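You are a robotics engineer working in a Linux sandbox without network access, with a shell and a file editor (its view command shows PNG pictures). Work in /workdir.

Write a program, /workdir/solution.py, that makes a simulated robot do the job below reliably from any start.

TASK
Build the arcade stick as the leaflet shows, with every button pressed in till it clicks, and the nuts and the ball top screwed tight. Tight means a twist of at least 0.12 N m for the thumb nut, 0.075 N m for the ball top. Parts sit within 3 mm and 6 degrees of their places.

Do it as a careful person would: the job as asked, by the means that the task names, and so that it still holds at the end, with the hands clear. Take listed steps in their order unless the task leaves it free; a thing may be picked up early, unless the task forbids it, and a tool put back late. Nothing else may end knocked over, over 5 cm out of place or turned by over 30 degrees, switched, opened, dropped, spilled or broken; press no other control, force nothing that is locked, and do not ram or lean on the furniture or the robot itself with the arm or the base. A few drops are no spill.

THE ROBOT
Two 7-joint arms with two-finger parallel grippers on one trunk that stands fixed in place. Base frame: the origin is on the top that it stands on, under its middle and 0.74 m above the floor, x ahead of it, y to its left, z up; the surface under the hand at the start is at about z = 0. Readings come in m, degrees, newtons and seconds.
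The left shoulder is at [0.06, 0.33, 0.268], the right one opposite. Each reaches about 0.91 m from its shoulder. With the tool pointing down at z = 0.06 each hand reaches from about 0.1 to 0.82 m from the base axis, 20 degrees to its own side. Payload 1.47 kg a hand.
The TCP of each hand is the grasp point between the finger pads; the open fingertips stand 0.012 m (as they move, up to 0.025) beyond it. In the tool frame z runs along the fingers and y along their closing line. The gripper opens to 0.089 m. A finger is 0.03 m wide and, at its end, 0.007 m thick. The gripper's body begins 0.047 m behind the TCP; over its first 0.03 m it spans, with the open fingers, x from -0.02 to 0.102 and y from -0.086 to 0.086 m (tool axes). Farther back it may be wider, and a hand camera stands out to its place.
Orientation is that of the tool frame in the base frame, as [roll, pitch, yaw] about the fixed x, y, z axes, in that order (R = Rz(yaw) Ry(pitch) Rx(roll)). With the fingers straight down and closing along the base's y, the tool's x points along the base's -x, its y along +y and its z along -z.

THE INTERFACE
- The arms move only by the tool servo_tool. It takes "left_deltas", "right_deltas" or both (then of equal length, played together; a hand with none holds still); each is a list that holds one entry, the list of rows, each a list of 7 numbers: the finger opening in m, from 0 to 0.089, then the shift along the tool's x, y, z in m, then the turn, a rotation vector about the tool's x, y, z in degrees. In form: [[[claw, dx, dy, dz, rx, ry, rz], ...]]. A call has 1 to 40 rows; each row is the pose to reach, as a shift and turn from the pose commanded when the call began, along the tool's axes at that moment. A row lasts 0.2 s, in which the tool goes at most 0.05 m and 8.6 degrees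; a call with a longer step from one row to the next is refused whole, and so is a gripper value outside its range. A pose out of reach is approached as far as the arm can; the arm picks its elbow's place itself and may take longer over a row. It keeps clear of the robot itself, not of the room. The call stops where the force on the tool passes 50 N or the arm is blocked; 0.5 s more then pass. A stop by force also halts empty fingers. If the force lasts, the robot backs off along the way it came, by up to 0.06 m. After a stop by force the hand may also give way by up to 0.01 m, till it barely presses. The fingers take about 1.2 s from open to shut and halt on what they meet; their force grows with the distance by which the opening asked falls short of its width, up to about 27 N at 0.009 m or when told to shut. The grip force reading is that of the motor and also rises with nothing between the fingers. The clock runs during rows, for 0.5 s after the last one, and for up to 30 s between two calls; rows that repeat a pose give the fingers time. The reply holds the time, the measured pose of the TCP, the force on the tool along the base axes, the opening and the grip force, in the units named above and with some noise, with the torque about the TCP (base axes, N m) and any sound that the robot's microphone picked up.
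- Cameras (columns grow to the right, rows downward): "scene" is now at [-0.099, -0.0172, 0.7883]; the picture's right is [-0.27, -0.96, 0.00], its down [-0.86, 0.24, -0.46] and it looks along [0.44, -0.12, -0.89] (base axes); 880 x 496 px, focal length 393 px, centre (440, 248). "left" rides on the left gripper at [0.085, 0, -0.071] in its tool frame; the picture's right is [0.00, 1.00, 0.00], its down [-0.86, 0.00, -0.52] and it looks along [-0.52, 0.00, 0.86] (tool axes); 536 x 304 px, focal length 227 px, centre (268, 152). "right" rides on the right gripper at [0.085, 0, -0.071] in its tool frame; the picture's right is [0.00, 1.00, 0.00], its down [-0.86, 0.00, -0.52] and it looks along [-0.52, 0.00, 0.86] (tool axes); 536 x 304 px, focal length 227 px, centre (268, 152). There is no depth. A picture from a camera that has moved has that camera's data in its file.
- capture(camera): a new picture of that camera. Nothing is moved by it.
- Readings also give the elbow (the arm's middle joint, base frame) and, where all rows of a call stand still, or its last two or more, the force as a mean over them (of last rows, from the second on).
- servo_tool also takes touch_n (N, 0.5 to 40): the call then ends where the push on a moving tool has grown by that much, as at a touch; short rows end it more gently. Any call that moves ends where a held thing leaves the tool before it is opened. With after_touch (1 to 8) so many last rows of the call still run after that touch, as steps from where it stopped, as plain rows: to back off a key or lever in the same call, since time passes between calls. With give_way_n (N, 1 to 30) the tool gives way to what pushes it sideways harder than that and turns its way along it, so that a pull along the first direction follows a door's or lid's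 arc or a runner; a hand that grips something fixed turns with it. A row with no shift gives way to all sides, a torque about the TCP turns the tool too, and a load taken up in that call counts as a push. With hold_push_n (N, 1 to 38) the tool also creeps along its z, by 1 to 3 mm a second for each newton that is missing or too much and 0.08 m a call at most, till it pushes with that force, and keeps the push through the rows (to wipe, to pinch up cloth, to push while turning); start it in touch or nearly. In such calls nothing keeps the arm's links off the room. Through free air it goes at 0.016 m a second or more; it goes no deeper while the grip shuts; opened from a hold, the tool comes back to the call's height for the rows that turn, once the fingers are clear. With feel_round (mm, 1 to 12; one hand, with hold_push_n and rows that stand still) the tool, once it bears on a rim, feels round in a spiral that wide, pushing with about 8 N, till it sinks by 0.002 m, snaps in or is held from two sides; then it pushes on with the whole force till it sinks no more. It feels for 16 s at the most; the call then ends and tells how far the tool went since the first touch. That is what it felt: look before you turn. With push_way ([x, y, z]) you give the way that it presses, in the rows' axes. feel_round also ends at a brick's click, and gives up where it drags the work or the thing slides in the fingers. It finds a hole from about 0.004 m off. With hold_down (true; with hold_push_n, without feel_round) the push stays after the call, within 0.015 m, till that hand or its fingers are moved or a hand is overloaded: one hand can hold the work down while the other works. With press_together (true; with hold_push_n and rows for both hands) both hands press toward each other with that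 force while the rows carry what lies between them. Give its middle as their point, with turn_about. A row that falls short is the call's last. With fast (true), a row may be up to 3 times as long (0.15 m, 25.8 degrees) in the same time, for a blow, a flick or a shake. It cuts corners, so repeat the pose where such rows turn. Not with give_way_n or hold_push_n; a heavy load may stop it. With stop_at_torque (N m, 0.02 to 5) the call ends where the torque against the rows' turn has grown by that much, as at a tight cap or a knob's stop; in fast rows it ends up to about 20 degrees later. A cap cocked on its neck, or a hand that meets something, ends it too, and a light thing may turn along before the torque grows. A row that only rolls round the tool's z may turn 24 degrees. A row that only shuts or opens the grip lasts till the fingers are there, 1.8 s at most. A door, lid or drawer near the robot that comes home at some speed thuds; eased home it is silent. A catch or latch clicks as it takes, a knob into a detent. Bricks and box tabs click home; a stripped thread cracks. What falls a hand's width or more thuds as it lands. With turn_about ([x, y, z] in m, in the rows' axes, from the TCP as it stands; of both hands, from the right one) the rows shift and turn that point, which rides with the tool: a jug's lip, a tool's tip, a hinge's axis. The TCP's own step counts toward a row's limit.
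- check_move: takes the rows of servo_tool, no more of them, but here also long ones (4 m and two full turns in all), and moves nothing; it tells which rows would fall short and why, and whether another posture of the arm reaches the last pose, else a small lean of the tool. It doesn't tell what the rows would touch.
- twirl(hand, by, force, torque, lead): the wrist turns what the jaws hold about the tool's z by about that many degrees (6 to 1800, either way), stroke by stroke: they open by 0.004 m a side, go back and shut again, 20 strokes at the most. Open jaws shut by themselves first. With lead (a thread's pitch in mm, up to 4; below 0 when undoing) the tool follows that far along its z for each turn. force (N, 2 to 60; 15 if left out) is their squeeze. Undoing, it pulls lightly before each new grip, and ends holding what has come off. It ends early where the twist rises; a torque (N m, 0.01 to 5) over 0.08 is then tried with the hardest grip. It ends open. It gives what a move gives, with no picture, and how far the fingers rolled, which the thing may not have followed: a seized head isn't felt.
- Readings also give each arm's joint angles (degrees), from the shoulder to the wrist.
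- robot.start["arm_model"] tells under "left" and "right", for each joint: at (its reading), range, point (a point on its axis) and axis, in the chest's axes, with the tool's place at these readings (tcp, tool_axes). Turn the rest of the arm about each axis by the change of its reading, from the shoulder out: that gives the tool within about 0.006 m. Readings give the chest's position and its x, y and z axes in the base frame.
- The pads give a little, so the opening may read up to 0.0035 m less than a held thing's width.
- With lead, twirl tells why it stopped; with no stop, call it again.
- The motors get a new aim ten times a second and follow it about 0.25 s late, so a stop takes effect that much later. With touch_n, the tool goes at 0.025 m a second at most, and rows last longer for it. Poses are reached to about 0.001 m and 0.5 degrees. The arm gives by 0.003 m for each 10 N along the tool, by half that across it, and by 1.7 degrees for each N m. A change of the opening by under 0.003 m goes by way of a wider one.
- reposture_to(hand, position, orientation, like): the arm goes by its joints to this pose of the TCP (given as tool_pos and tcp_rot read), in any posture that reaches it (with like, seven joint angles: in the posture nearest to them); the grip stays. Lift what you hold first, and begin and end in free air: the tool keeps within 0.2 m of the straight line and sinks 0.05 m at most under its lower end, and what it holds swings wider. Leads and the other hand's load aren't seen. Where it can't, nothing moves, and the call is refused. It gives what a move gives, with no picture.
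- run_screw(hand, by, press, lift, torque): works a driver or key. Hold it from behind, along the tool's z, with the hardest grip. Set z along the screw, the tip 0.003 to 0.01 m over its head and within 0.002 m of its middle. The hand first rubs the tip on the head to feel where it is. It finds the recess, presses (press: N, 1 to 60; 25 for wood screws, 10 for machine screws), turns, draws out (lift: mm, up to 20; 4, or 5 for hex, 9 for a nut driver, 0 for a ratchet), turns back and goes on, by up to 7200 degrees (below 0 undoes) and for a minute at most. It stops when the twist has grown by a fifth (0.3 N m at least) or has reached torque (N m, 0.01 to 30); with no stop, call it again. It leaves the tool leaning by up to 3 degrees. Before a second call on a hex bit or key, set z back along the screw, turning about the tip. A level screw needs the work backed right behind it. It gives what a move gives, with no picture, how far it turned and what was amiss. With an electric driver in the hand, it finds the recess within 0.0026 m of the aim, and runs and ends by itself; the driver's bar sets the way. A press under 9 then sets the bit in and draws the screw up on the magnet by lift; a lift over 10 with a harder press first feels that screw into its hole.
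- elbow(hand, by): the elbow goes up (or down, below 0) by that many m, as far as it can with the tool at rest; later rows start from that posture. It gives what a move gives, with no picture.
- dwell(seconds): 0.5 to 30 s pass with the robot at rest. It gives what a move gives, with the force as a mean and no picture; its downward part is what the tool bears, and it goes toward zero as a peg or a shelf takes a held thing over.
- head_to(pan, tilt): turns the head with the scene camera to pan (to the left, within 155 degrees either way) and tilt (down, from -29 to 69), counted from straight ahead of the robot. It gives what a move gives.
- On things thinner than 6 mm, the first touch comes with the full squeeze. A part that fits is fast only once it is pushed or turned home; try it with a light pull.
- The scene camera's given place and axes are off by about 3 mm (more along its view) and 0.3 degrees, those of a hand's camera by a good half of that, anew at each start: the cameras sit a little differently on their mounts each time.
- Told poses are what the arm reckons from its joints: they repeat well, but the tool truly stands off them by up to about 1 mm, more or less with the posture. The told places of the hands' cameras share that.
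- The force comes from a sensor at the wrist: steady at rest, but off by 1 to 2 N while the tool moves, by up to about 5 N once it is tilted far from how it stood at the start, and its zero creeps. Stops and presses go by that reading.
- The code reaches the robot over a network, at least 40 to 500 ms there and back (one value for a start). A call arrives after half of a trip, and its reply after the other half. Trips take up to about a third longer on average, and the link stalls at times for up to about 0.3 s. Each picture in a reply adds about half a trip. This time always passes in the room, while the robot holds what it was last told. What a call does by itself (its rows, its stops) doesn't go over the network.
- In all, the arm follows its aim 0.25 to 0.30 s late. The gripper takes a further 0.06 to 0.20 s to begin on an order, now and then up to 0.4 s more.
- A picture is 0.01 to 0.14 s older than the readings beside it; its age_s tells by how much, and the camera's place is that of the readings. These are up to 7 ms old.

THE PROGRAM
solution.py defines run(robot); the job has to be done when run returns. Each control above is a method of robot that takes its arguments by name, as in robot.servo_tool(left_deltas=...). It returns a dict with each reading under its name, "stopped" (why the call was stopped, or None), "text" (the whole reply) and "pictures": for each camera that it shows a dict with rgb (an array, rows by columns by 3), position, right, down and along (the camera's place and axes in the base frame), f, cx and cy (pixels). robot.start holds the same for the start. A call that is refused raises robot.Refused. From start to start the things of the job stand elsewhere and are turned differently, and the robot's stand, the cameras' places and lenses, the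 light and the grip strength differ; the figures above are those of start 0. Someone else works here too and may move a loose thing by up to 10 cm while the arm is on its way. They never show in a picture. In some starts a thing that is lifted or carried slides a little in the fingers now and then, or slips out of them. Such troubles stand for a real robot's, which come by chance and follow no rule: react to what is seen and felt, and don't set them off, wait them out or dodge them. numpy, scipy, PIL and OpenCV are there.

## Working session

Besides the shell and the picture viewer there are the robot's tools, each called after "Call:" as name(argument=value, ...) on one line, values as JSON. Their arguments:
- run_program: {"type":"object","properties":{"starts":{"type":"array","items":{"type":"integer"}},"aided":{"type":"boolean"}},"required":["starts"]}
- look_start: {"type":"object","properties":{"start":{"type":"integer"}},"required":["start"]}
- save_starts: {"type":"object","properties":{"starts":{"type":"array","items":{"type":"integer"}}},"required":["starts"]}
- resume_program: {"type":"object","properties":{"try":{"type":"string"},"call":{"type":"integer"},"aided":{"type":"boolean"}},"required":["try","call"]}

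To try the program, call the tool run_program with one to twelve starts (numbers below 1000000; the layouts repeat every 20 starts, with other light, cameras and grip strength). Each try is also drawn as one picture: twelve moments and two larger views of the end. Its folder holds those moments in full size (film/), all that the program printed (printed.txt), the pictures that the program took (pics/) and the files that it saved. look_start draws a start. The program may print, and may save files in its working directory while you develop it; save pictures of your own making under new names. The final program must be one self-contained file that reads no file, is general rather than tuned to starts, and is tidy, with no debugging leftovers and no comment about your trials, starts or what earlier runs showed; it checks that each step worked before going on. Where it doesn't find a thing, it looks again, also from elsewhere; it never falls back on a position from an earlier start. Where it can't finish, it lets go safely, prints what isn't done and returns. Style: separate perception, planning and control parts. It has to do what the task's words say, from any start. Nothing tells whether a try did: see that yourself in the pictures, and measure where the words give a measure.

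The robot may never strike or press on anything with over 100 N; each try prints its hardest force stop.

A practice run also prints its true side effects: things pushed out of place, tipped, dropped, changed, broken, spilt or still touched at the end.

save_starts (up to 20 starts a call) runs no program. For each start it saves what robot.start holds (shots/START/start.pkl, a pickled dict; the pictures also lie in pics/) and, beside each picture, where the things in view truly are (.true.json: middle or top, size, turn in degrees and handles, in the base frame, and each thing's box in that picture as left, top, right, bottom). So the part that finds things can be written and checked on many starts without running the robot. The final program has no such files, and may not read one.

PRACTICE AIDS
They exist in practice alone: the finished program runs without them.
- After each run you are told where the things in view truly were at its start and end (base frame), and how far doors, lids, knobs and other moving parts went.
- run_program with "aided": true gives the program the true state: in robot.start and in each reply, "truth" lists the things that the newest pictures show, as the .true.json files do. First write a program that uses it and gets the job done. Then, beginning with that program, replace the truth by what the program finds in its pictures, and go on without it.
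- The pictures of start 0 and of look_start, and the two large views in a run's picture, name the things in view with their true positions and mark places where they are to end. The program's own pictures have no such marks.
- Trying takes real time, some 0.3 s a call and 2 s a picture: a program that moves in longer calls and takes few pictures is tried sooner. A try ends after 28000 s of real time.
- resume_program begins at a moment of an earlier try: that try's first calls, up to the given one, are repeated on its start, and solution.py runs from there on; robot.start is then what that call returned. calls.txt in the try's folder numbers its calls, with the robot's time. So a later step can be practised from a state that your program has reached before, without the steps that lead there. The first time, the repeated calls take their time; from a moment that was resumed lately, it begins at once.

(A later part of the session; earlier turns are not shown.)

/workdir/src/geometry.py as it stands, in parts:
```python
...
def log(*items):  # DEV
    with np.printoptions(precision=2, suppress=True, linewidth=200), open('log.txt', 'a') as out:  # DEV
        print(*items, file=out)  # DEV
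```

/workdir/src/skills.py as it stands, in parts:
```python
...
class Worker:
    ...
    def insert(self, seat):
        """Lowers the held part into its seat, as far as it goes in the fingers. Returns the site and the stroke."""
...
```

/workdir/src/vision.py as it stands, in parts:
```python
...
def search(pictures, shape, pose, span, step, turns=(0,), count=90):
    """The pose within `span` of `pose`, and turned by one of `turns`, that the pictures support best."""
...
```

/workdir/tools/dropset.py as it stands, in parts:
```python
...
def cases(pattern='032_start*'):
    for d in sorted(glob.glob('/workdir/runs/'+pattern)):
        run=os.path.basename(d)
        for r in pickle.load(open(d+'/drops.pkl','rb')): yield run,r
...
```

```bash
cd /workdir && cat src/skills.py
```

```text
from control import *
# ============================================================================
# Control: the skills of the working hand
# ============================================================================

class Trouble(Exception):
    """A step did not work out."""


@dataclass
class Load:
    """The part in the hand, and its pose in the tool frame."""
    kind: Kind
    in_hand: Pose


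@dataclass
class Thread:
    """A screwed part's pitch (m), its squeeze (m) while it is run down, and the twist (N m) to tighten it to."""
    lead: float
    squeeze: float
    twist: float


THREADS = {NUT: Thread(0.0008, 0.0045, 0.18), BALL: Thread(0.001, 0.004, 0.13)}


class Worker:
    """The right hand with its camera: goes places, looks, takes parts and puts them in."""

    CARRY_HEIGHT = 0.13
    PICK_RISE = 0.095
    STROKES = (280.0, 160.0)
    SHUT = 0.004

    def __init__(self, link, scene, arm, idle_arm):
        self.link = link
        self.scene = scene
        self.arm = arm
        self.idle_arm = idle_arm
        self.planner = Planner(arm.kin, scene, np.vstack([HEAD_POLE, idle_arm.spheres()]))
        self.correction = np.zeros(7)
        self.load = None

    # ---- looking ----

    def picture(self):
        self.link.call('dwell', seconds=0.5)
        shot = self.link.call('capture', camera=self.arm.side)['pictures'][self.arm.side]
        links = self.arm.spheres()[:len(self.arm.kin.link_of)]
        fingers = [self.arm.pose(piece) for piece in finger_pieces(self.arm.width)]
        log('  picture', self.link.calls, self.link.reply['time'], self.arm.pose.p / MM, self.arm.q.round())  # DEV
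        dump(self, shot)  # DEV
        return Picture(shot, self.correction, np.vstack([self.planner.rest_of_robot, links]), fingers)

    def picture_from(self, target, distance):
        aside = (-38, 38) if self.load and self.load.kind is PANEL else (0,)
        self.visit(views(np.asarray(target, float), distance, aside), self.arm.width, 0.0)
        return self.picture()

    def calibrate(self, panel):
        """Finds how the camera truly sits on the hand, from pictures of the panel taken while the tool rolls."""
        spots = [panel((x, y, 0.13)) for x in (-0.03, 0.03) for y in (-0.03, 0.03)]
        self.visit([(Pose(p, tool_down(heading)), 0.0) for p in spots for heading in range(0, 360, 30)], FULL_OPEN, 0.0, spin=110)
        pictures = []
        for turn in (-110, 110, 110):
            self.arm.play(self.arm.roll(turn), FULL_OPEN)
            pictures.append(self.picture())
        self.arm.play(self.arm.roll(-110))
        fit = find_panel(pictures, least=0.15)
        if fit is not None:
            fit = refine(pictures, PANEL.shape, fit.pose, SLIDE_AND_TURN + CAMERA, (8, 5, 3, 2, 1.5, 1.5), count=400)
            log('calibration', pictures[0].correction, fit.pose.p / MM, fit.pose.yaw, fit.quality, fit.seen)  # DEV
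        if fit is None or fit.quality < 0.55:
            raise Trouble('the panel was not seen well enough to set the camera by')
        self.correction = pictures[0].correction
        self.scene.add_panel(fit)

    # ---- going places ----

    def plan(self, options, width, rise, spin=0.0, without=None, slanted=False):
        """The best site among `options` that there is a route to, and that route; or None."""
        load = self.load and load_spheres(self.load.kind, self.load.in_hand)
        sites = self.planner.sites(options, self.arm.q, width, self.scene.solids(without), rise, load, spin, slanted)
        for site in itertools.islice(sites, 8):
            route = self.planner.route(self.arm.q, site.q, max(width, self.arm.width), self.scene.solids(), load)
            if route is not None:
                return site, route
        return None

    def travel(self, site, route):
        for q in route:
            self.go_by_joints(q, site.hover if q is route[-1] else None)
        return site

    def go_by_joints(self, q, pose=None, halvings=3):
        """One leg of a route. A leg that is refused is cut in two; from one that is blocked, the arm backs out."""
        start = self.arm.q
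        try:
            stopped = self.arm.reposture(q, pose)
        except self.link.robot.Refused:
            log('   refused', self.arm.q.round(), q.round())  # DEV
            if not halvings:
                self.planner.shunned.append(q)
                raise
            self.go_by_joints((start + q) / 2, None, halvings - 1)
            return self.go_by_joints(q, pose, halvings - 1)
        if np.abs(self.arm.q - q).max() > 12 or stopped: log('   posture off', self.arm.q.round(1), q.round())  # DEV
        self.check(None)
        if stopped:
            self.planner.shunned.append(q)
            self.arm.reposture(self.arm.q + (start - self.arm.q) * min(1.0, 15 / np.abs(start - self.arm.q).max(initial=1)))
            self.check(stopped)
        if np.abs(self.arm.q - q).max() > 30:
            self.planner.shunned.append(q)
            raise Trouble('the arm took another posture than planned')

    def visit(self, options, width, rise, spin=0.0):
        """Goes to hover over one of the tool poses in `options`."""
        plan = self.plan(options, width, rise, spin)
        if plan is None:
            raise Trouble('there is no free way to the place')
        return self.travel(*plan)

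    def check(self, stopped):
        """Makes sure that a move through free air ended well and that the load is still there."""
        if self.load and abs(self.arm.width - HANDLING[self.load.kind].width) > 0.005:
            kind, self.load = self.load.kind, None
            raise Trouble(f'the {kind.name} slipped out of the fingers')
        if stopped:
            self.planner.shunned.append(self.arm.q)
            raise Trouble(f'the arm was stopped: {stopped}')

    def rise_to(self, height, way_up=UP):
        """Lifts the tool till the TCP is at `height`."""
        if height > self.arm.aim.p[2]:
            self.check(self.arm.shift((height - self.arm.aim.p[2]) * way_up, step=0.025))

    def sink(self, goal, free, touch, way_up=UP):
        """Goes over `goal`, then down: briskly till `free` above it, and on by feel. Returns the height that is left."""
        height = self.arm.aim.p[2] - goal.p[2]
        free = min(free, height)
        self.check(self.arm.move(goal.shifted(height * way_up), goal.shifted(free * way_up), step=0.02))
        aim = self.arm.aim_for(goal)
        stopped = self.arm.move(aim.shifted(max(free - 0.002, 0) * way_up), aim, step=0.004, touch_n=touch)
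        left = self.arm.pose.p[2] - goal.p[2]
        self.check(stopped if stopped == OUT_OF_REACH and left > 0.0035 else None)
        return left

    # ---- taking and setting down ----

    def approach(self, part, reluctance):
        """Hovers over the part with the fingers ready; returns the site and whether the grasp leans, or None.

        A leaning grasp costs `reluctance` more, and one with hardly any room more still.
        """
        handling = HANDLING[part.kind]
        manners = [(False, 0.0, handling.play, 0), (True, 0.007, handling.play, reluctance), (True, -0.007, 0.008, reluctance + 5)]
        plans = []
        for leaning, inset, play, extra in manners[:1 if part.kind is PANEL else None]:
            if all(cost > extra + 2 for cost, *_ in plans):
                options = grasps(part.kind, part.pose, leaning, inset)
                plan = self.plan(options, handling.width + play, self.PICK_RISE, without=part, slanted=leaning)
                plans += [(plan[0].cost + extra, plan, leaning, play)] if plan else []
        if not plans:
            return None
        _, plan, leaning, play = min(plans, key=lambda entry: entry[0])
        site = self.travel(*plan)
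        self.arm.grip(handling.width + play)
        log(' approach', part.kind.name, part.pose.p / MM, 'leaning' * leaning, round(site.cost, 1), play)  # DEV
        return site, leaning

    def take(self, part, site):
        """Looks at the part from the site and lifts it; returns False if it isn't there as expected."""
        kind, handling, expected, opening = part.kind, HANDLING[part.kind], part.pose, self.arm.opening
        part = self.scene.confirm(self.picture(), part)
        if part is None:
            log('   not there')  # DEV
            return False
        turn = float(wrap(part.pose.yaw - expected.yaw, kind.symmetry)) if kind.symmetry else 0.0
        goal = upright(part.pose.p, turn) @ Pose(-expected.p) @ site.work
        log('   seen', part.pose.p / MM, round(turn, 1), round(part.merit, 2), truth(self, kind, part.pose))  # DEV
        if abs(turn) > 12 or not self.planner.can_sink(self.arm.q, goal.p - site.hover.p, site.way_up, opening, self.scene.solids(part)):
            log('   replan')  # DEV
            return False
        if self.sink(goal, kind.height - handling.contact + handling.depth + 0.01, 5, site.way_up) < 0.003:
            self.arm.grip(handling.width - 0.012)
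            log('   grip', self.arm.width, (self.arm.pose.p - goal.p) / MM)  # DEV
            if abs(self.arm.width - handling.width) < 0.003:
                self.load = Load(kind, self.arm.pose.inverse() @ upright(part.pose.p, expected.yaw + turn))
                self.scene.take(part)
            else:
                self.arm.grip(opening)
        else: log('   sink short', (self.arm.pose.p - goal.p) / MM)  # DEV
        self.rise_to(site.hover.p[2], site.way_up)
        return self.load is not None

    def release(self, play):
        kind, self.load = self.load.kind, None
        self.arm.grip(HANDLING[kind].width + play)

    def set_down(self):
        """Stands the held part on a free spot of the table."""
        kind, in_hand = self.load.kind, self.load.in_hand
        handling = HANDLING[kind]
        for _ in range(3):
            spots = free_spots(self.scene, kind, self.arm.pose.p)
            options = [(tool, cost) for spot, cost in spots for tool in placings(kind, spot, in_hand, step=30)]
            site = self.visit(options, handling.width + handling.play, self.PICK_RISE)
            picture = self.picture()
            self.scene.update(self.past_load(picture), kind)
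            spot = site.work @ in_hand
            if room_at(self.scene, spot.p) > kind.reach + 0.01:
                break
        else:
            raise Trouble('there is no free spot on the table')
        self.sink(site.work.raised(-0.002), 0.014, 3)
        spot = self.arm.pose @ in_hand
        self.release(handling.play)
        self.scene.loose.append(Part(kind, upright(spot.p * (1, 1, 0), spot.yaw), 2.0, 0.002))
        self.rise_to(site.hover.p[2])

    def past_load(self, picture):
        """The picture with the held part masked out."""
        return picture.without(self.load.kind.shape.placed(self.arm.pose @ self.load.in_hand).pieces) if self.load else picture

    # ---- putting in ----

    def sight_load(self, picture):
        """Measures how the part lies in the fingers."""
        kind, tool = self.load.kind, self.arm.pose
        fit, lean = sight_held(picture, kind, tool @ self.load.in_hand)
        log('   held', ((tool.inverse() @ fit.pose).p - self.load.in_hand.p) / MM, fit.pose.p / MM, round(fit.pose.yaw, 1), 'lean', round(lean, 1), round(fit.quality, 2), round(fit.seen, 2), truth(self, kind, fit.pose))  # DEV
        if fit.quality > 0.3:
            self.load.in_hand = tool.inverse() @ fit.pose

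    def sight_case(self, picture):
        """Brings the case's pose up to date; returns False if it had to be sought anew from above."""
        if self.scene.track_case(self.past_load(picture)):
            return True
        for x, y in ((0, 0), (0.05, 0.07), (0.05, -0.07)):
            if self.scene.refind_case(self.past_load(self.picture_from(self.scene.case.p + (x, y, 0), 0.36))):
                return False
        raise Trouble('the case is not to be seen')

    def hover_over(self, kind, seat):
        """Goes over a seat, with its part or without. Returns the site and the stroke that the tool is free to roll there."""
        handling, entry = HANDLING[kind], self.scene.case @ entry_to(kind, seat)
        tools = placings(kind, entry, self.load.in_hand) if self.load else [tool for tool, _ in grasps(kind, entry)]
        options, width = with_view_of(self.scene, tools), handling.width + (0.009 if kind in THREADS else 0.002)
        plans = [(self.plan(options, width, self.CARRY_HEIGHT - handling.enters, stroke / 2), stroke)
                 for stroke in (self.STROKES if kind in THREADS else (0.0,))]
        plans = [(plan[0].cost - stroke / 40, plan, stroke) for plan, stroke in plans if plan]
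        if not plans:
            raise Trouble(f'there is no free way to the seat of the {kind.name}')
        _, plan, stroke = min(plans, key=lambda entry: entry[0])
        log(' hover', kind.name, round(plan[0].cost, 1), stroke)  # DEV
        return self.travel(*plan), stroke

    def insert(self, seat):
        """Lowers the held part into its seat, as far as it goes in the fingers. Returns the site and the stroke."""
        kind, site = self.load.kind, None
        entry = entry_to(kind, seat)
        for _ in range(4):
            if site is None:
                if kind is PANEL and not self.peek_past_panel(entry):
                    continue
                site, stroke = self.hover_over(kind, seat)
            picture = self.picture()
            self.sight_load(picture)
            if kind is not PANEL and not self.sight_case(picture):
                site = None
                continue
            held, target = self.arm.pose @ self.load.in_hand, self.scene.case @ entry
            turn = float(wrap(target.yaw - held.yaw, kind.symmetry)) if kind.symmetry else 0.0
            goal = upright(target.p, turn) @ Pose(-held.p) @ Pose(self.arm.pose.p, self.arm.aim.R)
            if self.lower_in(goal, HANDLING[kind]):
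                return site, stroke
            self.rise_to(site.hover.p[2])
        raise Trouble(f'the {kind.name} does not go in')

    def peek_past_panel(self, entry):
        """The held panel hides the case from above, so the case is sighted from beside it."""
        shifts = [(0, 0.11, 0), (0, -0.11, 0), (0.12, 0, 0)]
        options = [(self.scene.case @ entry.shifted(shift) @ self.load.in_hand.inverse(), 0.0) for shift in shifts]
        self.visit([(tool.raised(self.CARRY_HEIGHT - entry.p[2]), cost) for tool, cost in options], self.arm.width, 0.0)
        return self.sight_case(self.picture())

    def lower_in(self, goal, handling):
        """Sinks the part to `goal`; where it catches on a rim, pushes a little harder and then feels round for the way in."""
        def left():
            self.check(None)
            return self.arm.pose.p[2] - goal.p[2]

        beyond, near_enough, on_a_rim = 0.001, 0.0028, 0.0045
        self.sink(goal.raised(-beyond), handling.meets - handling.enters + beyond + 0.007, 3)
        for feel in (False, True):
            if left() > near_enough or not feel: log('   left', round(left() / MM, 1), (self.arm.pose.p - goal.p)[:2] / MM, truth(self, self.load.kind, self.arm.pose @ self.load.in_hand))  # DEV
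            if feel and left() > on_a_rim:
                self.arm.play([self.arm.aim] * 2, hold_push_n=8, feel_round=3, push_way=(-UP @ self.arm.aim.R).tolist())
            if left() > near_enough:
                self.arm.shift(-(left() + beyond) * UP, step=0.002, touch_n=7)
        return left() < near_enough

    def press(self, button, clicks):
        """Presses the button that rests in its hole with the shut fingers; `clicks` were heard before it was put there."""
        over = Pose(button.raised(TEAL.height + fingertip(self.SHUT)).p, self.arm.aim.R)
        self.check(self.arm.move(over.raised(0.022), step=0.02))
        self.arm.grip(self.SHUT)
        for force in (7, 14, 25):
            left = self.sink(over.raised(-0.012), 0.019, force) - 0.012
            log('   press', force, self.link.clicks - clicks, round(left / MM, 1))  # DEV
            self.check(self.arm.move(over.raised(0.007), step=0.01))
            if self.link.clicks > clicks:
                break
        if abs(left) > 0.0025:
            raise Trouble('the button did not go home')

    def screw(self, kind, pose, stroke):
        """Runs the part that stands on its thread at `pose` down stroke by stroke, and tightens it."""
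        handling, thread = HANDLING[kind], THREADS[kind]
        loose, middle = handling.width + 0.009, Pose(pinch(kind, pose, 0, 0).p, self.arm.aim.R)
        way = pose.p[2] - handling.seat
        self.load = None
        self.arm.grip(loose)
        if self.sink(middle, 0.02, 5) > 0.003:
            raise Trouble(f'the fingers do not get round the {kind.name}')

        def roll_back_to(angle):
            now = (middle.inverse() @ self.arm.aim).yaw
            self.check(self.arm.play(self.arm.roll(angle - now, start=middle @ Pose(R=rot_z(now))), loose))

        for _ in range(int(1.7 * (handling.enters - handling.seat) / thread.lead * 360 / stroke) + 3):
            roll_back_to(-stroke / 2)
            stopped = self.arm.play(self.arm.roll(stroke, thread.lead * (way > 0)), handling.width - thread.squeeze, stop_at_torque=0.07)
            if abs(self.arm.width - handling.width) > 0.003:
                raise Trouble(f'the {kind.name} is not between the fingers')
            advance = thread.lead * (way > 0) * ((middle.inverse() @ self.arm.aim).yaw + stroke / 2) / 360
            middle, way = middle.raised(-advance), way - advance
            if stopped:
                log('   strokes', _ + 1, round(way / MM, 1), truth(self, kind, self.arm.pose))  # DEV
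                roll_back_to(-stroke / 4)
                reply = self.arm.call('twirl', by=60, force=15, torque=thread.twist, lead=thread.lead / MM)
                self.arm.grip(loose)
                if 'rose to the torque' in reply['text']:
                    return
        raise Trouble(f'the {kind.name} does not get tight')
```

```bash
cd /workdir && cat src/job.py; cat tools/build.py tools/ed.py tools/st.py tools/dropset.py tools/vis.py tools/digest.sh; cat exp/drops.py
```

```text
from skills import *
# ============================================================================
# Control: the job
# ============================================================================

STEPS = ([(LEVER, LEVER_AT), (BOARD, BOARD_AT), (PANEL, (0, 0))] + [(NUT, stud) for stud in STUDS]
         + [(kind, hole) for kind, holes in ((TEAL, TEAL_HOLES), (ORANGE, ORANGE_HOLES), (WHITE, WHITE_HOLES)) for hole in holes]
         + [(SLEEVE, LEVER_AT), (WASHER, LEVER_AT), (BALL, LEVER_AT)])


class Job:
    """Surveys the table and mounts the parts in the leaflet's order."""

    IDLE_POSTURE = np.array([-25.0, -30, 0, 125, 0, 85, 0])
    ATTEMPTS = 4

    def __init__(self, robot):
        self.link = Link(robot)
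        self.arm, self.idle_arm = Arm(self.link, 'right'), Arm(self.link, 'left')
        spheres = self.arm.spheres()
        nearest_wall = min((spheres[:, 1] - spheres[:, 3]).min() - 0.005, self.arm.kin.shoulder[1] - 0.15)
        self.scene = Scene(Room(nearest_wall, [(-1.0, 1.0, 0.48)]))
        self.worker = None
        self.tried = None

    def run(self):
        try:
            self.park_idle_arm()
            self.persist(self.survey)
            for kind, spot in STEPS:
                log('STEP', kind.name, spot, self.link.calls, self.link.reply['time'])  # DEV
                self.persist(self.mount, kind, seat_at(kind, spot))
            print('The arcade stick is built.')
        except (Trouble, self.link.robot.Refused) as trouble:
            left = ', '.join(kind.name for kind, _ in STEPS[len(self.scene.mounted):])
            print(f'Stopped because {trouble}. Not done: {left}.')
        self.withdraw()

    def persist(self, step, *arguments):
        """Runs a step; where it goes wrong, lifts the hand clear and runs it again."""
        for attempt in range(self.ATTEMPTS):
            try:
                if attempt:
                    self.worker.rise_to(0.17)
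                return step(*arguments)
            except (Trouble, self.link.robot.Refused) as trouble:
                log('TROUBLE', trouble, self.link.calls)  # DEV
                print('trouble:', trouble, self.link.calls)  # DEV
                if 'slipped' in str(trouble): self.debug_drop()  # DEV
                if attempt == self.ATTEMPTS - 1:
                    raise

    def debug_drop(self):  # DEV
        where = self.arm.pose.p * (1, 1, 0)  # DEV
        log('DROP at', self.arm.pose.p / MM)  # DEV
        self.worker.rise_to(0.17)  # DEV
        self.scene.update(self.worker.picture_from(where, 0.3))  # DEV
        log([(t['name'], t['centre'], t['tilt']) for t in self.link.reply.get('truth') or []])  # DEV

    # ---- finding things ----

    def park_idle_arm(self):
        planner = Planner(self.idle_arm.kin, self.scene, np.vstack([HEAD_POLE, self.arm.spheres()]))
        for q in planner.route(self.idle_arm.q, self.IDLE_POSTURE, FULL_OPEN, self.scene.solids()) or [self.IDLE_POSTURE]:
            self.idle_arm.reposture(q)
        self.worker = Worker(self.link, self.scene, self.arm, self.idle_arm)

    def survey(self):
        """Finds the wall, the leaflets and the case, sets the camera by the panel, and maps the parts."""
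        self.arm.grip(Worker.SHUT)
        pictures = self.find_room()
        closer = list(self.sweep())
        pictures += closer
        self.scene.room.leaflets = find_leaflets(pictures, 0.45) or self.scene.room.leaflets
        self.scene.case, self.scene.loose = None, []
        panel = find_panel(pictures, least=0.2)
        if panel is None:
            raise Trouble('the panel was not found')
        self.worker.calibrate(panel.pose)
        for picture in pictures:
            picture.correct(self.worker.correction)
        case = find_case(pictures)
        if case is None:
            raise Trouble('the case was not found')
        self.scene.case = case.pose
        self.scene.room.wall_y = find_wall(closer, self.scene.room.wall_y + 0.025) or self.scene.room.wall_y
        for picture in pictures:
            self.scene.update(picture, PANEL)
        if not self.scene.complete():
            self.arm.grip(Worker.SHUT)
            for picture in self.sweep(0.05):
                self.scene.update(picture)
                if self.scene.complete():
                    break
        log('room', self.scene.room.wall_y, np.array(self.scene.room.leaflets).tolist(), 'case', self.scene.case.p / MM, self.scene.case.yaw)  # DEV
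        for kind in LOOSE_KINDS: log('  ', kind.name, kind.count, [(*(p.pose.p[:2] / MM).round().astype(int).tolist(), round(p.merit, 2)) for p in self.scene.loose if p.kind is kind])  # DEV

    def find_room(self):
        pictures, beyond = [], self.arm.kin.shoulder[1] - 0.09
        for y, distance in ((-0.3, 0.45), (-0.5, 0.5)):
            pictures.append(self.worker.picture_from((0.33, y, 0), distance))
            wall = find_wall(pictures, beyond)
            if wall is not None:
                break
        self.scene.room = Room(-0.85 if wall is None else wall + 0.005, find_leaflets(pictures, 0.45) or self.scene.room.leaflets)
        return pictures

    def sweep(self, shift=0.0):
        """Yields pictures that cover the table from the wall to the far side of the kit."""
        rows = self.scene.room.wall_y + np.array([0.61, 0.375, 0.14]) + shift
        for x, y in [(0.4 - shift, y) for y in rows] + [(0.14 + shift, y) for y in rows[::-1]]:
            plan = self.worker.plan(views(np.array([x, y, 0]), 0.29), self.arm.width, 0.0)
            if plan is not None:
                self.worker.travel(*plan)
                yield self.worker.picture()

    # ---- mounting ----

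    def go_for(self, kind, reluctance):
        """Hovers over a part of this kind; where none is known or in reach, looks the table over from several places."""
        sweeps = itertools.chain(self.sweep(0.05), self.sweep())
        out_of_reach = []
        while True:
            for part in self.scene.candidates(kind):
                reached = None if part in out_of_reach else self.worker.approach(part, reluctance)
                if reached is not None:
                    return (part, *reached)
                out_of_reach.append(part)
            self.arm.grip(Worker.SHUT)
            picture = next(sweeps, None)
            if picture is None:
                raise Trouble(f'no {kind.name} is to be seen within reach')
            self.scene.update(picture)

    def fetch(self, kind):
        """Ends with a part of this kind held the way it is put in."""
        reluctance = 3
        for _ in range(10):
            part, site, leaning = self.go_for(kind, reluctance)
            if part.kind is not kind:
                self.scene.update(self.worker.picture())
            elif self.worker.take(part, site):
                if not leaning:
                    return
                self.worker.set_down()
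                reluctance = 20
        raise Trouble(f'the {kind.name} could not be taken')

    def mount(self, kind, seat):
        """Puts a part into its seat, unless an earlier attempt left it there, makes it fast and checks it."""
        worker, clicks, pose = self.worker, self.link.clicks, None
        if self.tried is seat and worker.load is None:
            site, stroke = worker.hover_over(kind, seat)
            pose = self.find_in_seat(kind, seat) or self.find_in_seat(kind, entry_to(kind, seat))
        if pose is None:
            if worker.load is None:
                self.fetch(kind)
            self.tried = seat
            site, stroke = worker.insert(seat)
            pose = self.arm.pose @ worker.load.in_hand
            if kind not in THREADS:
                worker.release(0.005 if kind is BOARD else 0.007)
        if kind in THREADS:
            worker.screw(kind, pose, stroke)
        elif kind in BUTTONS:
            worker.press(pose.raised(seat.p[2] - pose.p[2]), clicks)
        worker.rise_to(site.work.p[2] + 0.04)
        if self.find_in_seat(kind, seat) is None:
            log('   DOUBT', truth(worker, kind, self.scene.case @ seat))  # DEV
            if 0:  # DEV
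                raise Trouble(f'the {kind.name} is not in its seat')
        self.scene.mounted.append((kind, seat))
        worker.rise_to(site.hover.p[2])

    def find_in_seat(self, kind, seat):
        picture = self.worker.picture()
        if kind is not PANEL:
            self.scene.track_case(picture.without(self.scene.showing(kind, seat)))
        return self.scene.locate(picture, kind, seat)

    def withdraw(self):
        """Leaves the hand empty and high above the work."""
        try:
            if self.worker.load is not None:
                self.worker.set_down()
            self.worker.rise_to(0.2)
        except (Trouble, self.link.robot.Refused) as trouble:
            print(f'The hand could not withdraw: {trouble}.')


def run(robot):
    Job(robot).run()
"""build.py [dev] : concatenates src into solution.py; without 'dev' strips the DEV lines."""
import sys,re
dev='dev' in sys.argv
order='geometry robot_model parts vision finders scene planning grasps control skills job'.split()
head='"""Builds the arcade stick with the right arm, guided by its hand camera and its sense of touch."""\n'
out=[]
for name in order:
    lines=open(f'/workdir/src/{name}.py').read().split('\n')
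    lines=[l for l in lines if not re.match(r'from (%s) import \*'%'|'.join(order),l)]
    if not dev: lines=[l for l in lines if not l.rstrip().endswith('# DEV')]
    out.append('\n'.join(lines).strip('\n'))
text=head+'\n\n\n'.join(out)+'\n'
for a in sys.argv[1:]:
    if a.endswith('.py'): text+='\n\n'+open(a).read()
compile(text,'solution.py','exec')
open('/workdir/solution.py','w').write(text); print(len(text.split('\n')),'lines')
def edit(path,pairs):
    path='/workdir/src/'+path; s=open(path).read()
    for a,b in pairs:
        if isinstance(a,tuple):
            assert s.count(a[0])==1,(path,a[0],s.count(a[0])); i=s.index(a[0]); j=s.index(a[1],i) if a[1] else len(s); s=s[:i]+b+s[j:]
        else:
            assert s.count(a)==1,(path,a,s.count(a)); s=s.replace(a,b)
    open(path,'w').write(s)
import sys,os; sys.path.insert(0,'/workdir/tools'); sys.path.insert(0,'/workdir/src'); os.chdir('/tmp')
from vis import draw,save,loadpic,glob,time
from job import *
import pickle,functools
np.set_printoptions(precision=2,suppress=True,linewidth=190)
KN={k.name:k for k in LOOSE_KINDS+[PANEL,CASE]}
@functools.lru_cache(None)
def states(run):
    out={}
    with open(glob.glob(f'/workdir/runs/{run}')[0]+'/states.pkl','rb') as f:
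        while True:
            try: n,s=pickle.load(f); out[n]=s
            except EOFError: return out
def get(run,n,corr=None):
    S=states(run); s=S[n]; r=s['reply']
    files=sorted(glob.glob(f'/workdir/runs/{run}/pics/*_right.png'),key=lambda f:int(os.path.basename(f).split('_')[0]))
    files=files[len(files)-len(S):]; f=files[sorted(S).index(n)]
    tool=Pose(r['right_tool_pos'],Rotation.from_euler('xyz',r['right_tcp_rot'],degrees=True).as_matrix())
    p=Picture(loadpic(f),S[max(S)]['correction'] if corr is None else corr,np.vstack([s['rest'],s['spheres']]),[tool(x) for x in finger_pieces(r['right_width'])])
    sc=Scene(Room(*s['room'])); sc.case=s['case'] and Pose(*s['case']); sc.mounted=[(KN[k],Pose(x)) for k,x in s['mounted']]
    sc.loose=[Part(KN[a[0]],Pose(a[1],a[2]),*a[3:]) for a in s['loose']]; sc.stands=[Solid(**d) for d in s['stands']]
    p.scene,p.tool,p.reply,p.file,p.n,p.run=sc,tool,r,f,n,run; p.load=s['load'] and Load(KN[s['load'][0]],Pose(*s['load'][1:]))
    return p
def planner(p):
    st=pickle.load(open('/workdir/shots/0/start.pkl','rb'))
    K=Kinematics(st['arm_model']['right'],np.array(p.reply['chest position'])); return Planner(K,p.scene,states(p.run)[p.n]['rest'])
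import sys; sys.path.insert(0,'/workdir/tools')
from st import *
def cases(pattern='032_start*'):
    for d in sorted(glob.glob('/workdir/runs/'+pattern)):
        run=os.path.basename(d)
        for r in pickle.load(open(d+'/drops.pkl','rb')): yield run,r
def crop(p,at,size=70,k=3):
    uv=p.project(np.array(at)); im=np.clip(p.rgb*1.2,0,255).astype('u1')
    return cv2.resize(cv2.getRectSubPix(im,(size,size),tuple(map(float,uv))),None,fx=k,fy=k,interpolation=cv2.INTER_CUBIC)
if __name__=='__main__':
    ims=[]
    for run,r in cases():
        t=r['truth']
        if not t or (t['tilt']==0 and r['kind'] not in('dust washer',)): continue
        for n in r['calls']:
            im=crop(get(run,n),t['centre'],80,2.4) if n else np.zeros((192,192,3),'u1')
            cv2.putText(im,f"{r['kind'][:6]} {t['tilt']} {n}",(2,12),0,.45,(255,255,0)); ims.append(im)
    while len(ims)%8: ims.append(ims[0]*0)
    save(ims,8)
import sys; sys.path.insert(0,'/workdir/tools'); sys.path.insert(0,'/workdir/src')
from common import loadpic, save
from vision import *
import glob,json,time
np.set_printoptions(precision=4,suppress=True,linewidth=170)
def load(f,width=None,spheres=None,corr=np.zeros(7)):
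    s=loadpic(f); fingers=()
    if width is not None:
        cam=Pose(s['position'],np.column_stack([s['right'],s['down'],s['along']])); tool=cam@CAMERA_IN_TOOL.inverse()
        fingers=[tool(p) for p in finger_pieces(width)]
    base=np.vstack([HEAD_POLE[:12]]+[sphere_chain((60,y,20),(60,y,260),52) for y in (330,-330)]+[np.array([[0.06,y,0.0,0.066]]) for y in (.33,-.33)])
    p=Picture(s,corr,base if spheres is None else spheres,fingers); p.name=f
    if width is not None: p.tool=tool
    return p
def draw(p,items,k=2,crop=None,mask=True):
    im=np.clip(p.rgb*1.15,0,255); 
    if mask: im[~p.clear]=im[~p.clear]*0.6+[50,0,50]
    im=cv2.resize(im.astype('u1'),None,fx=k,fy=k,interpolation=cv2.INTER_CUBIC); al=[]
    for kind,pose,label in items:
        e=outline(p,kind.shape,pose,200); uv=p.project(pose(e.points)); al.append(uv)
        off,ok=nearest_edges(p,e,uv,1.5)
        for a,o in zip(uv,ok): cv2.circle(im,tuple(np.round(((np.clip(a,-2000,2000)+.5)*k-.5)*16).astype(int)),12,(0,255,0) if o else (255,0,0),-1,cv2.LINE_AA,4)
        if label: cv2.putText(im,label,tuple(((np.clip(uv.min(0),0,2000))*k).astype(int)),0,0.4,(255,255,0))
    if crop:
        uv=np.vstack(al); c=((uv.min(0)+uv.max(0))/2*k); im=cv2.getRectSubPix(im,(crop,crop),tuple(map(float,c)))
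    return im
#!/bin/bash
for d in "$@"; do echo "== $d"; grep -E "TROUBLE|DOUBT|DROP|refused|posture off|not there|replan|sink short|leant|thud|crack|force on the tool passed|leaning|hardest" $d/log.txt | cut -c1-170 | head -${N:-24}; tail -1 $d/printed.txt | cut -c1-200; done
def run(robot):
    import pickle
    job=Job(robot); job.park_idle_arm(); job.persist(job.survey); w=job.worker; arm=job.arm; sc=job.scene
    rng=np.random.default_rng(int(abs(sc.case.p[1])*1000)); rec=[]
    for i,kind in enumerate([NUT,TEAL,SLEEVE,WHITE,NUT,BALL,ORANGE,WASHER,BOARD,LEVER,NUT,TEAL,WHITE,ORANGE,NUT,TEAL]):
        try:
            own=[p for p in sc.of_kind(kind) if not getattr(p,'done',0) and not any(norm(p.pose.p[:2]-r['at'][:2])<.03 for r in rec if r['at'] is not None) and norm(p.pose.p[:2]-ARM_FOOT.centre)>.24 and p.pose.p[1]>sc.room.wall_y+.12]
            if not own: continue
            got=w.approach(own[0],20)
            if not got or not w.take(own[0],got[0]): continue
            spot=free_spots(sc,LEVER,arm.pose.p)[0][0]
            moving=i%2
            way=rot_z(rng.uniform(0,360))@np.array([.05,0,0])*moving
            w.visit([(t.shifted(-way),0) for t in placings(kind,spot,w.load.in_hand,30)],.06,.11)
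            w.load=None
            arm.move(arm.aim.shifted(2*way),step=.025,opening=HANDLING[kind].width+.008)
            job.link.call('dwell',seconds=2)
            drop=arm.pose.p
            arm.grip(.004)
            p=w.picture_from(spot.p,.3); n1=job.link.calls
            T=[t for t in job.link.reply['truth'] if t['name'].endswith(kind.name)]
            known=[q.pose.p for q in sc.of_kind(kind)]+[r['at'] for r in rec if r['at'] is not None and r['kind']==kind.name]
            T=[t for t in T if all(norm(np.array(t['centre'][:2])-k[:2])>.012 for k in known)]
            t=T[0] if T else None
            log('DROPPED',kind.name,'moving',moving,'at',spot.p/MM,t)
            n2=None
            if t:
                at=np.array(t['centre']); sc.stands.append(Solid(at,.04,.02))
                try:
                    w.visit([(Pose(at*(1,1,0)+.135*UP,tool_down(h)),0) for h in range(0,360,30)],.05,0.); arm.grip(.05); w.picture(); n2=job.link.calls
                except Trouble: pass
            rec.append(dict(kind=kind.name,calls=(n1,n2),at=t and np.array(t['centre']),truth=t,all=job.link.reply['truth']))
            pickle.dump(rec,open('drops.pkl','wb'))
        except (Trouble,robot.Refused) as e:
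            log('TROUBLE',e); w.load=None; arm.grip(.06); w.rise_to(.17)
```

```bash
cd /workdir && python3 tools/dropset.py && python3 - <<'E'
import sys; sys.path.insert(0,'/workdir/tools')
from dropset import *
for run,r in cases():
    t=r['truth']; print(run[-2:],r['kind'],r['calls'],t and {k:t[k] for k in t if k in('centre','tilt','yaw','foot_top_z','size')})
E
```

```text
10 thumb nut (52, 56) {'centre': [0.41, -0.225, 0.008], 'size': [0.02, 0.02, 0.016], 'yaw': 175.0, 'tilt': 0, 'foot_top_z': [0.0, 0.016]}
10 teal button (72, 76) {'centre': [0.468, -0.097, 0.016], 'size': [0.033, 0.033, 0.029], 'yaw': 49.0, 'tilt': 84, 'foot_top_z': [-0.006, 0.038]}
10 shaft sleeve (91, 95) {'centre': [0.366, -0.567, 0.007], 'size': [0.014, 0.014, 0.038], 'yaw': -105.0, 'tilt': 90, 'foot_top_z': [-0.003, 0.016]}
10 white button (110, 114) {'centre': [0.171, -0.658, 0.013], 'size': [0.027, 0.027, 0.029], 'yaw': 41.0, 'tilt': 84, 'foot_top_z': [-0.007, 0.033]}
10 thumb nut (129, 133) {'centre': [0.274, -0.63, 0.008], 'size': [0.02, 0.02, 0.016], 'yaw': -86.0, 'tilt': 0, 'foot_top_z': [0.0, 0.016]}
10 ball top (148, None) None
10 orange button (163, None) {'centre': [0.457, -0.753, 0.016], 'size': [0.033, 0.033, 0.029], 'yaw': -111.0, 'tilt': 84, 'foot_top_z': [-0.009, 0.04]}
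10 dust washer (178, 182) {'centre': [0.367, -0.14, 0.001], 'size': [0.038, 0.038, 0.002], 'yaw': 139.0, 'tilt': 0, 'foot_top_z': [0.0, 0.003]}
10 encoder board (197, 201) {'centre': [0.425, -0.434, 0.02], 'size': [0.066, 0.04, 0.011], 'yaw': -9.0, 'tilt': 90, 'foot_top_z': [0.0, 0.04]}
10 lever unit (216, 220) {'centre': [0.411, -0.315, 0.042], 'size': [0.052, 0.052, 0.083], 'yaw': -86.0, 'tilt': 0, 'foot_top_z': [0.0, 0.083]}
10 teal button (235, 239) {'centre': [0.177, -0.544, 0.014], 'size': [0.033, 0.033, 0.029], 'yaw': -28.0, 'tilt': 0, 'foot_top_z': [0.0, 0.029]}
10 orange button (254, 259) {'centre': [0.343, -0.656, 0.014], 'size': [0.033, 0.033, 0.029], 'yaw': -96.0, 'tilt': 180, 'foot_top_z': [0.0, 0.029]}
11 thumb nut (54, 58) {'centre': [0.378, -0.107, 0.008], 'size': [0.02, 0.02, 0.016], 'yaw': 66.0, 'tilt': 0, 'foot_top_z': [0.0, 0.016]}
11 teal button (73, 77) {'centre': [0.234, -0.248, 0.016], 'size': [0.033, 0.033, 0.029], 'yaw': -122.0, 'tilt': 84, 'foot_top_z': [-0.009, 0.04]}
11 shaft sleeve (92, 96) {'centre': [0.379, -0.195, 0.019], 'size': [0.014, 0.014, 0.038], 'yaw': -134.0, 'tilt': 0, 'foot_top_z': [0.0, 0.038]}
11 white button (111, 115) {'centre': [0.303, -0.561, 0.013], 'size': [0.027, 0.027, 0.029], 'yaw': 44.0, 'tilt': 84, 'foot_top_z': [-0.006, 0.032]}
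11 thumb nut (130, 134) {'centre': [0.425, -0.631, 0.008], 'size': [0.02, 0.02, 0.016], 'yaw': -56.0, 'tilt': 0, 'foot_top_z': [0.0, 0.016]}
11 orange button (149, 153) {'centre': [0.449, -0.294, 0.016], 'size': [0.033, 0.033, 0.029], 'yaw': -113.0, 'tilt': 84, 'foot_top_z': [-0.006, 0.038]}
11 encoder board (178, 182) {'centre': [0.441, -0.524, 0.006], 'size': [0.066, 0.04, 0.011], 'yaw': -7.0, 'tilt': 0, 'foot_top_z': [0.0, 0.011]}
11 lever unit (197, 201) {'centre': [0.444, -0.345, 0.042], 'size': [0.052, 0.052, 0.083], 'yaw': 133.0, 'tilt': 0, 'foot_top_z': [0.0, 0.083]}
11 thumb nut (216, 220) {'centre': [0.338, -0.694, 0.009], 'size': [0.02, 0.02, 0.016], 'yaw': 1.0, 'tilt': 90, 'foot_top_z': [-0.004, 0.022]}
11 teal button (235, 239) {'centre': [0.227, -0.582, 0.014], 'size': [0.033, 0.033, 0.029], 'yaw': -126.0, 'tilt': 180, 'foot_top_z': [0.0, 0.029]}
11 white button (254, 258) {'centre': [0.14, -0.63, 0.014], 'size': [0.027, 0.027, 0.029], 'yaw': 143.0, 'tilt': 0, 'foot_top_z': [0.0, 0.029]}
```

View /workdir/view/m.png

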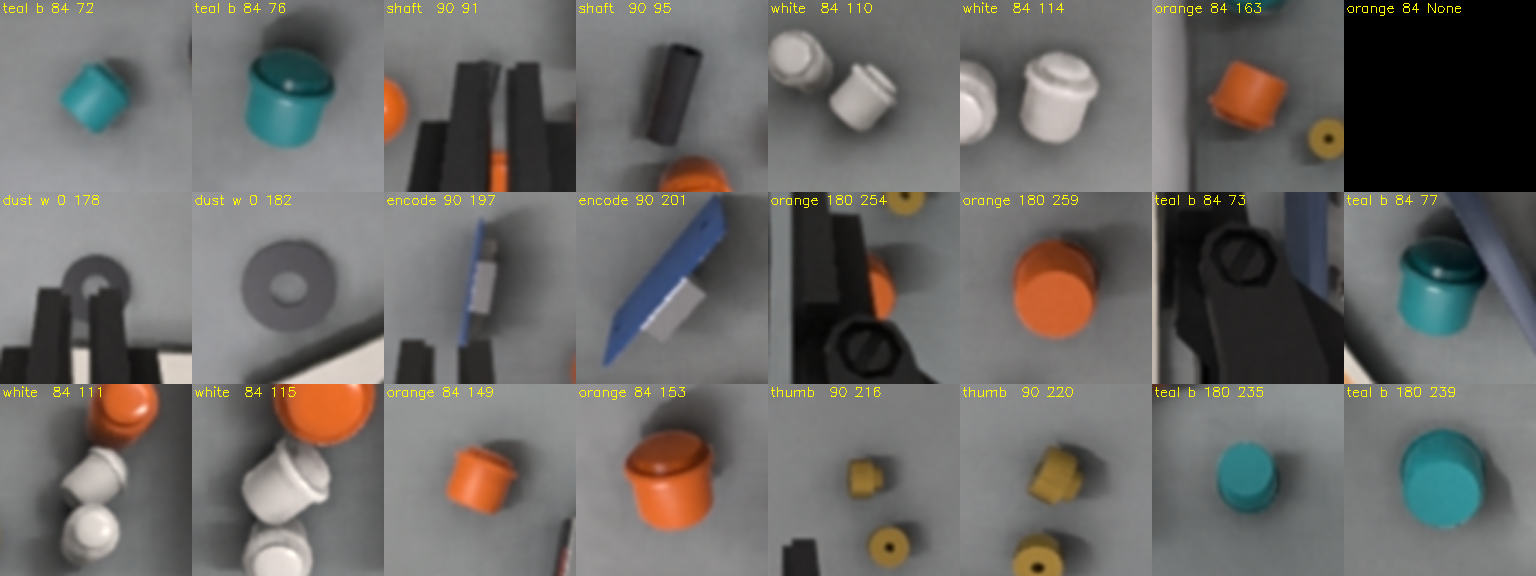

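```bash
cd /workdir && grep -h "DOUBT" runs/02[3-9]*/log.txt runs/03*/log.txt | cut -c1-150 | head -20; python3 - <<'E'
import re,glob,collections,numpy as np
H=collections.defaultdict(list); S=collections.defaultdict(list)
for f in sorted(glob.glob('/workdir/runs/02[38]*/log.txt')+glob.glob('/workdir/runs/031*/log.txt')):
    k=None
    for l in open(f):
        if l.startswith('STEP'): k=l.split('[')[0].split('(')[0][5:].strip()
        m=re.search(r'held \[(.*?)\].*lean ([\d.]+) ([\d.]+) ([\d.]+)',l)
        if m: H[k].append((float(m.group(2)),float(m.group(3)),float(m.group(4)),np.abs(np.array(m.group(1).split(),float)).max()))
        m=re.search(r'sits .*?\] ([\d.]+) ([\d.]+)',l)
        if m: S[k].append((float(m.group(1)),float(m.group(2))))
np.set_printoptions(precision=2,suppress=True,linewidth=190)
for k,v in H.items():
    v=np.array(v); print(k,len(v),'lean',np.sort(v[:,0])[-4:],'q',np.sort(v[:,1])[:4],np.median(v[:,1]).round(2),'seen',v[:,2].min(),'off',np.sort(v[:,3])[-4:])
for k,v in S.items():
    v=np.array(v); print('sits',k,len(v),np.sort(v[:,0])[:5],np.median(v[:,0]).round(2),'seen',v[:,1].min())
E
grep -n -B6 -A8 "TROUBLE" runs/031_start68/log.txt | cut -c1-220 | tail -40
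```

```text
   DOUBT TRUE [307, -323, 19] yaw -89.0 tilt 0 z [0.013, 0.024]
lever unit 14 lean [0.8 1.  1.6 1.9] q [0.59 0.61 0.64 0.66] 0.7 seen 0.74 off [0.96 1.57 2.66 4.42]
encoder board 11 lean [1.5 1.5 1.8 2. ] q [0.62 0.63 0.65 0.67] 0.68 seen 0.79 off [0.78 0.88 1.43 1.76]
panel 9 lean [0.4 1.  1.1 1.7] q [0.58 0.77 0.77 0.81] 0.82 seen 0.49 off [1.33 1.51 1.7  1.76]
thumb nut 32 lean [2.1 2.2 2.6 3.5] q [0.8  0.82 0.82 0.83] 0.88 seen 0.41 off [1.51 1.74 1.84 8.29]
teal button 19 lean [1.1 1.2 1.2 1.6] q [0.62 0.64 0.64 0.65] 0.69 seen 0.7 off [1.17 1.18 1.19 1.26]
orange button 13 lean [1.1 1.2 1.4 1.7] q [0.58 0.64 0.64 0.67] 0.69 seen 0.64 off [0.96 1.02 1.46 1.59]
white button 12 lean [1.4 1.4 1.5 2.1] q [0.45 0.57 0.58 0.59] 0.6 seen 0.79 off [1.24 1.71 1.78 4.48]
shaft sleeve 6 lean [1.2 1.4 1.6 2.6] q [0.71 0.75 0.84 0.84] 0.84 seen 0.52 off [1.64 1.71 4.62 4.81]
dust washer 3 lean [0.2 0.5 1.4] q [0.69 0.7  0.75] 0.7 seen 0.76 off [0.2  0.37 0.63]
ball top 3 lean [0. 0. 0.] q [0.88 0.92 0.94] 0.92 seen 0.66 off [0.74 1.03 1.7 ]
sits lever unit 11 [0.56 0.56 0.57 0.57 0.57] 0.6 seen 1.0
sits encoder board 11 [0.12 0.63 0.64 0.67 0.7 ] 0.77 seen 0.96
sits panel 15 [0.06 0.07 0.08 0.08 0.08] 0.86 seen 0.46
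sits thumb nut 34 [0.21 0.25 0.78 0.78 0.82] 0.86 seen 1.0
sits teal button 19 [0.56 0.57 0.57 0.57 0.58] 0.59 seen 0.96
sits orange button 13 [0.56 0.56 0.57 0.58 0.58] 0.59 seen 0.8
sits white button 12 [0.48 0.48 0.49 0.5  0.52] 0.53 seen 1.0
sits shaft sleeve 4 [0.58 0.59 0.6  0.62] 0.6 seen 1.0
sits dust washer 3 [0.96 0.97 0.98] 0.97 seen 0.61
sits ball top 3 [0.71 0.73 0.74] 0.73 seen 1.0
142-   sits thumb nut [0.27 0.47] 0.91 1.0 colour 0.83
143-STEP thumb nut [-98 -63] 266 546.1
144- approach thumb nut [ 343.39 -345.42    0.  ]  2.8 0.014
145-  picture 274 556.1 [ 343.  -345.2  123.4] [ 15. -30. -19. 162. -13.  47.  52.]
146-   seen [ 343.46 -344.47    0.  ] 0.0 0.76 TRUE [343, -345, 8] yaw 143.0 tilt 0 z [0.0, 0.016]
147-   grip 0.0195 [-0.06 -0.03  0.7 ]
148:TROUBLE the thumb nut slipped out of the fingers 278
149-DROP at [ 343.5 -344.4  123.3]
150-     # 279 servo_tool 564.1 ['stopped in row 2 (right hand): the held thing left the tool'] [0.3 0.  0.5]
```

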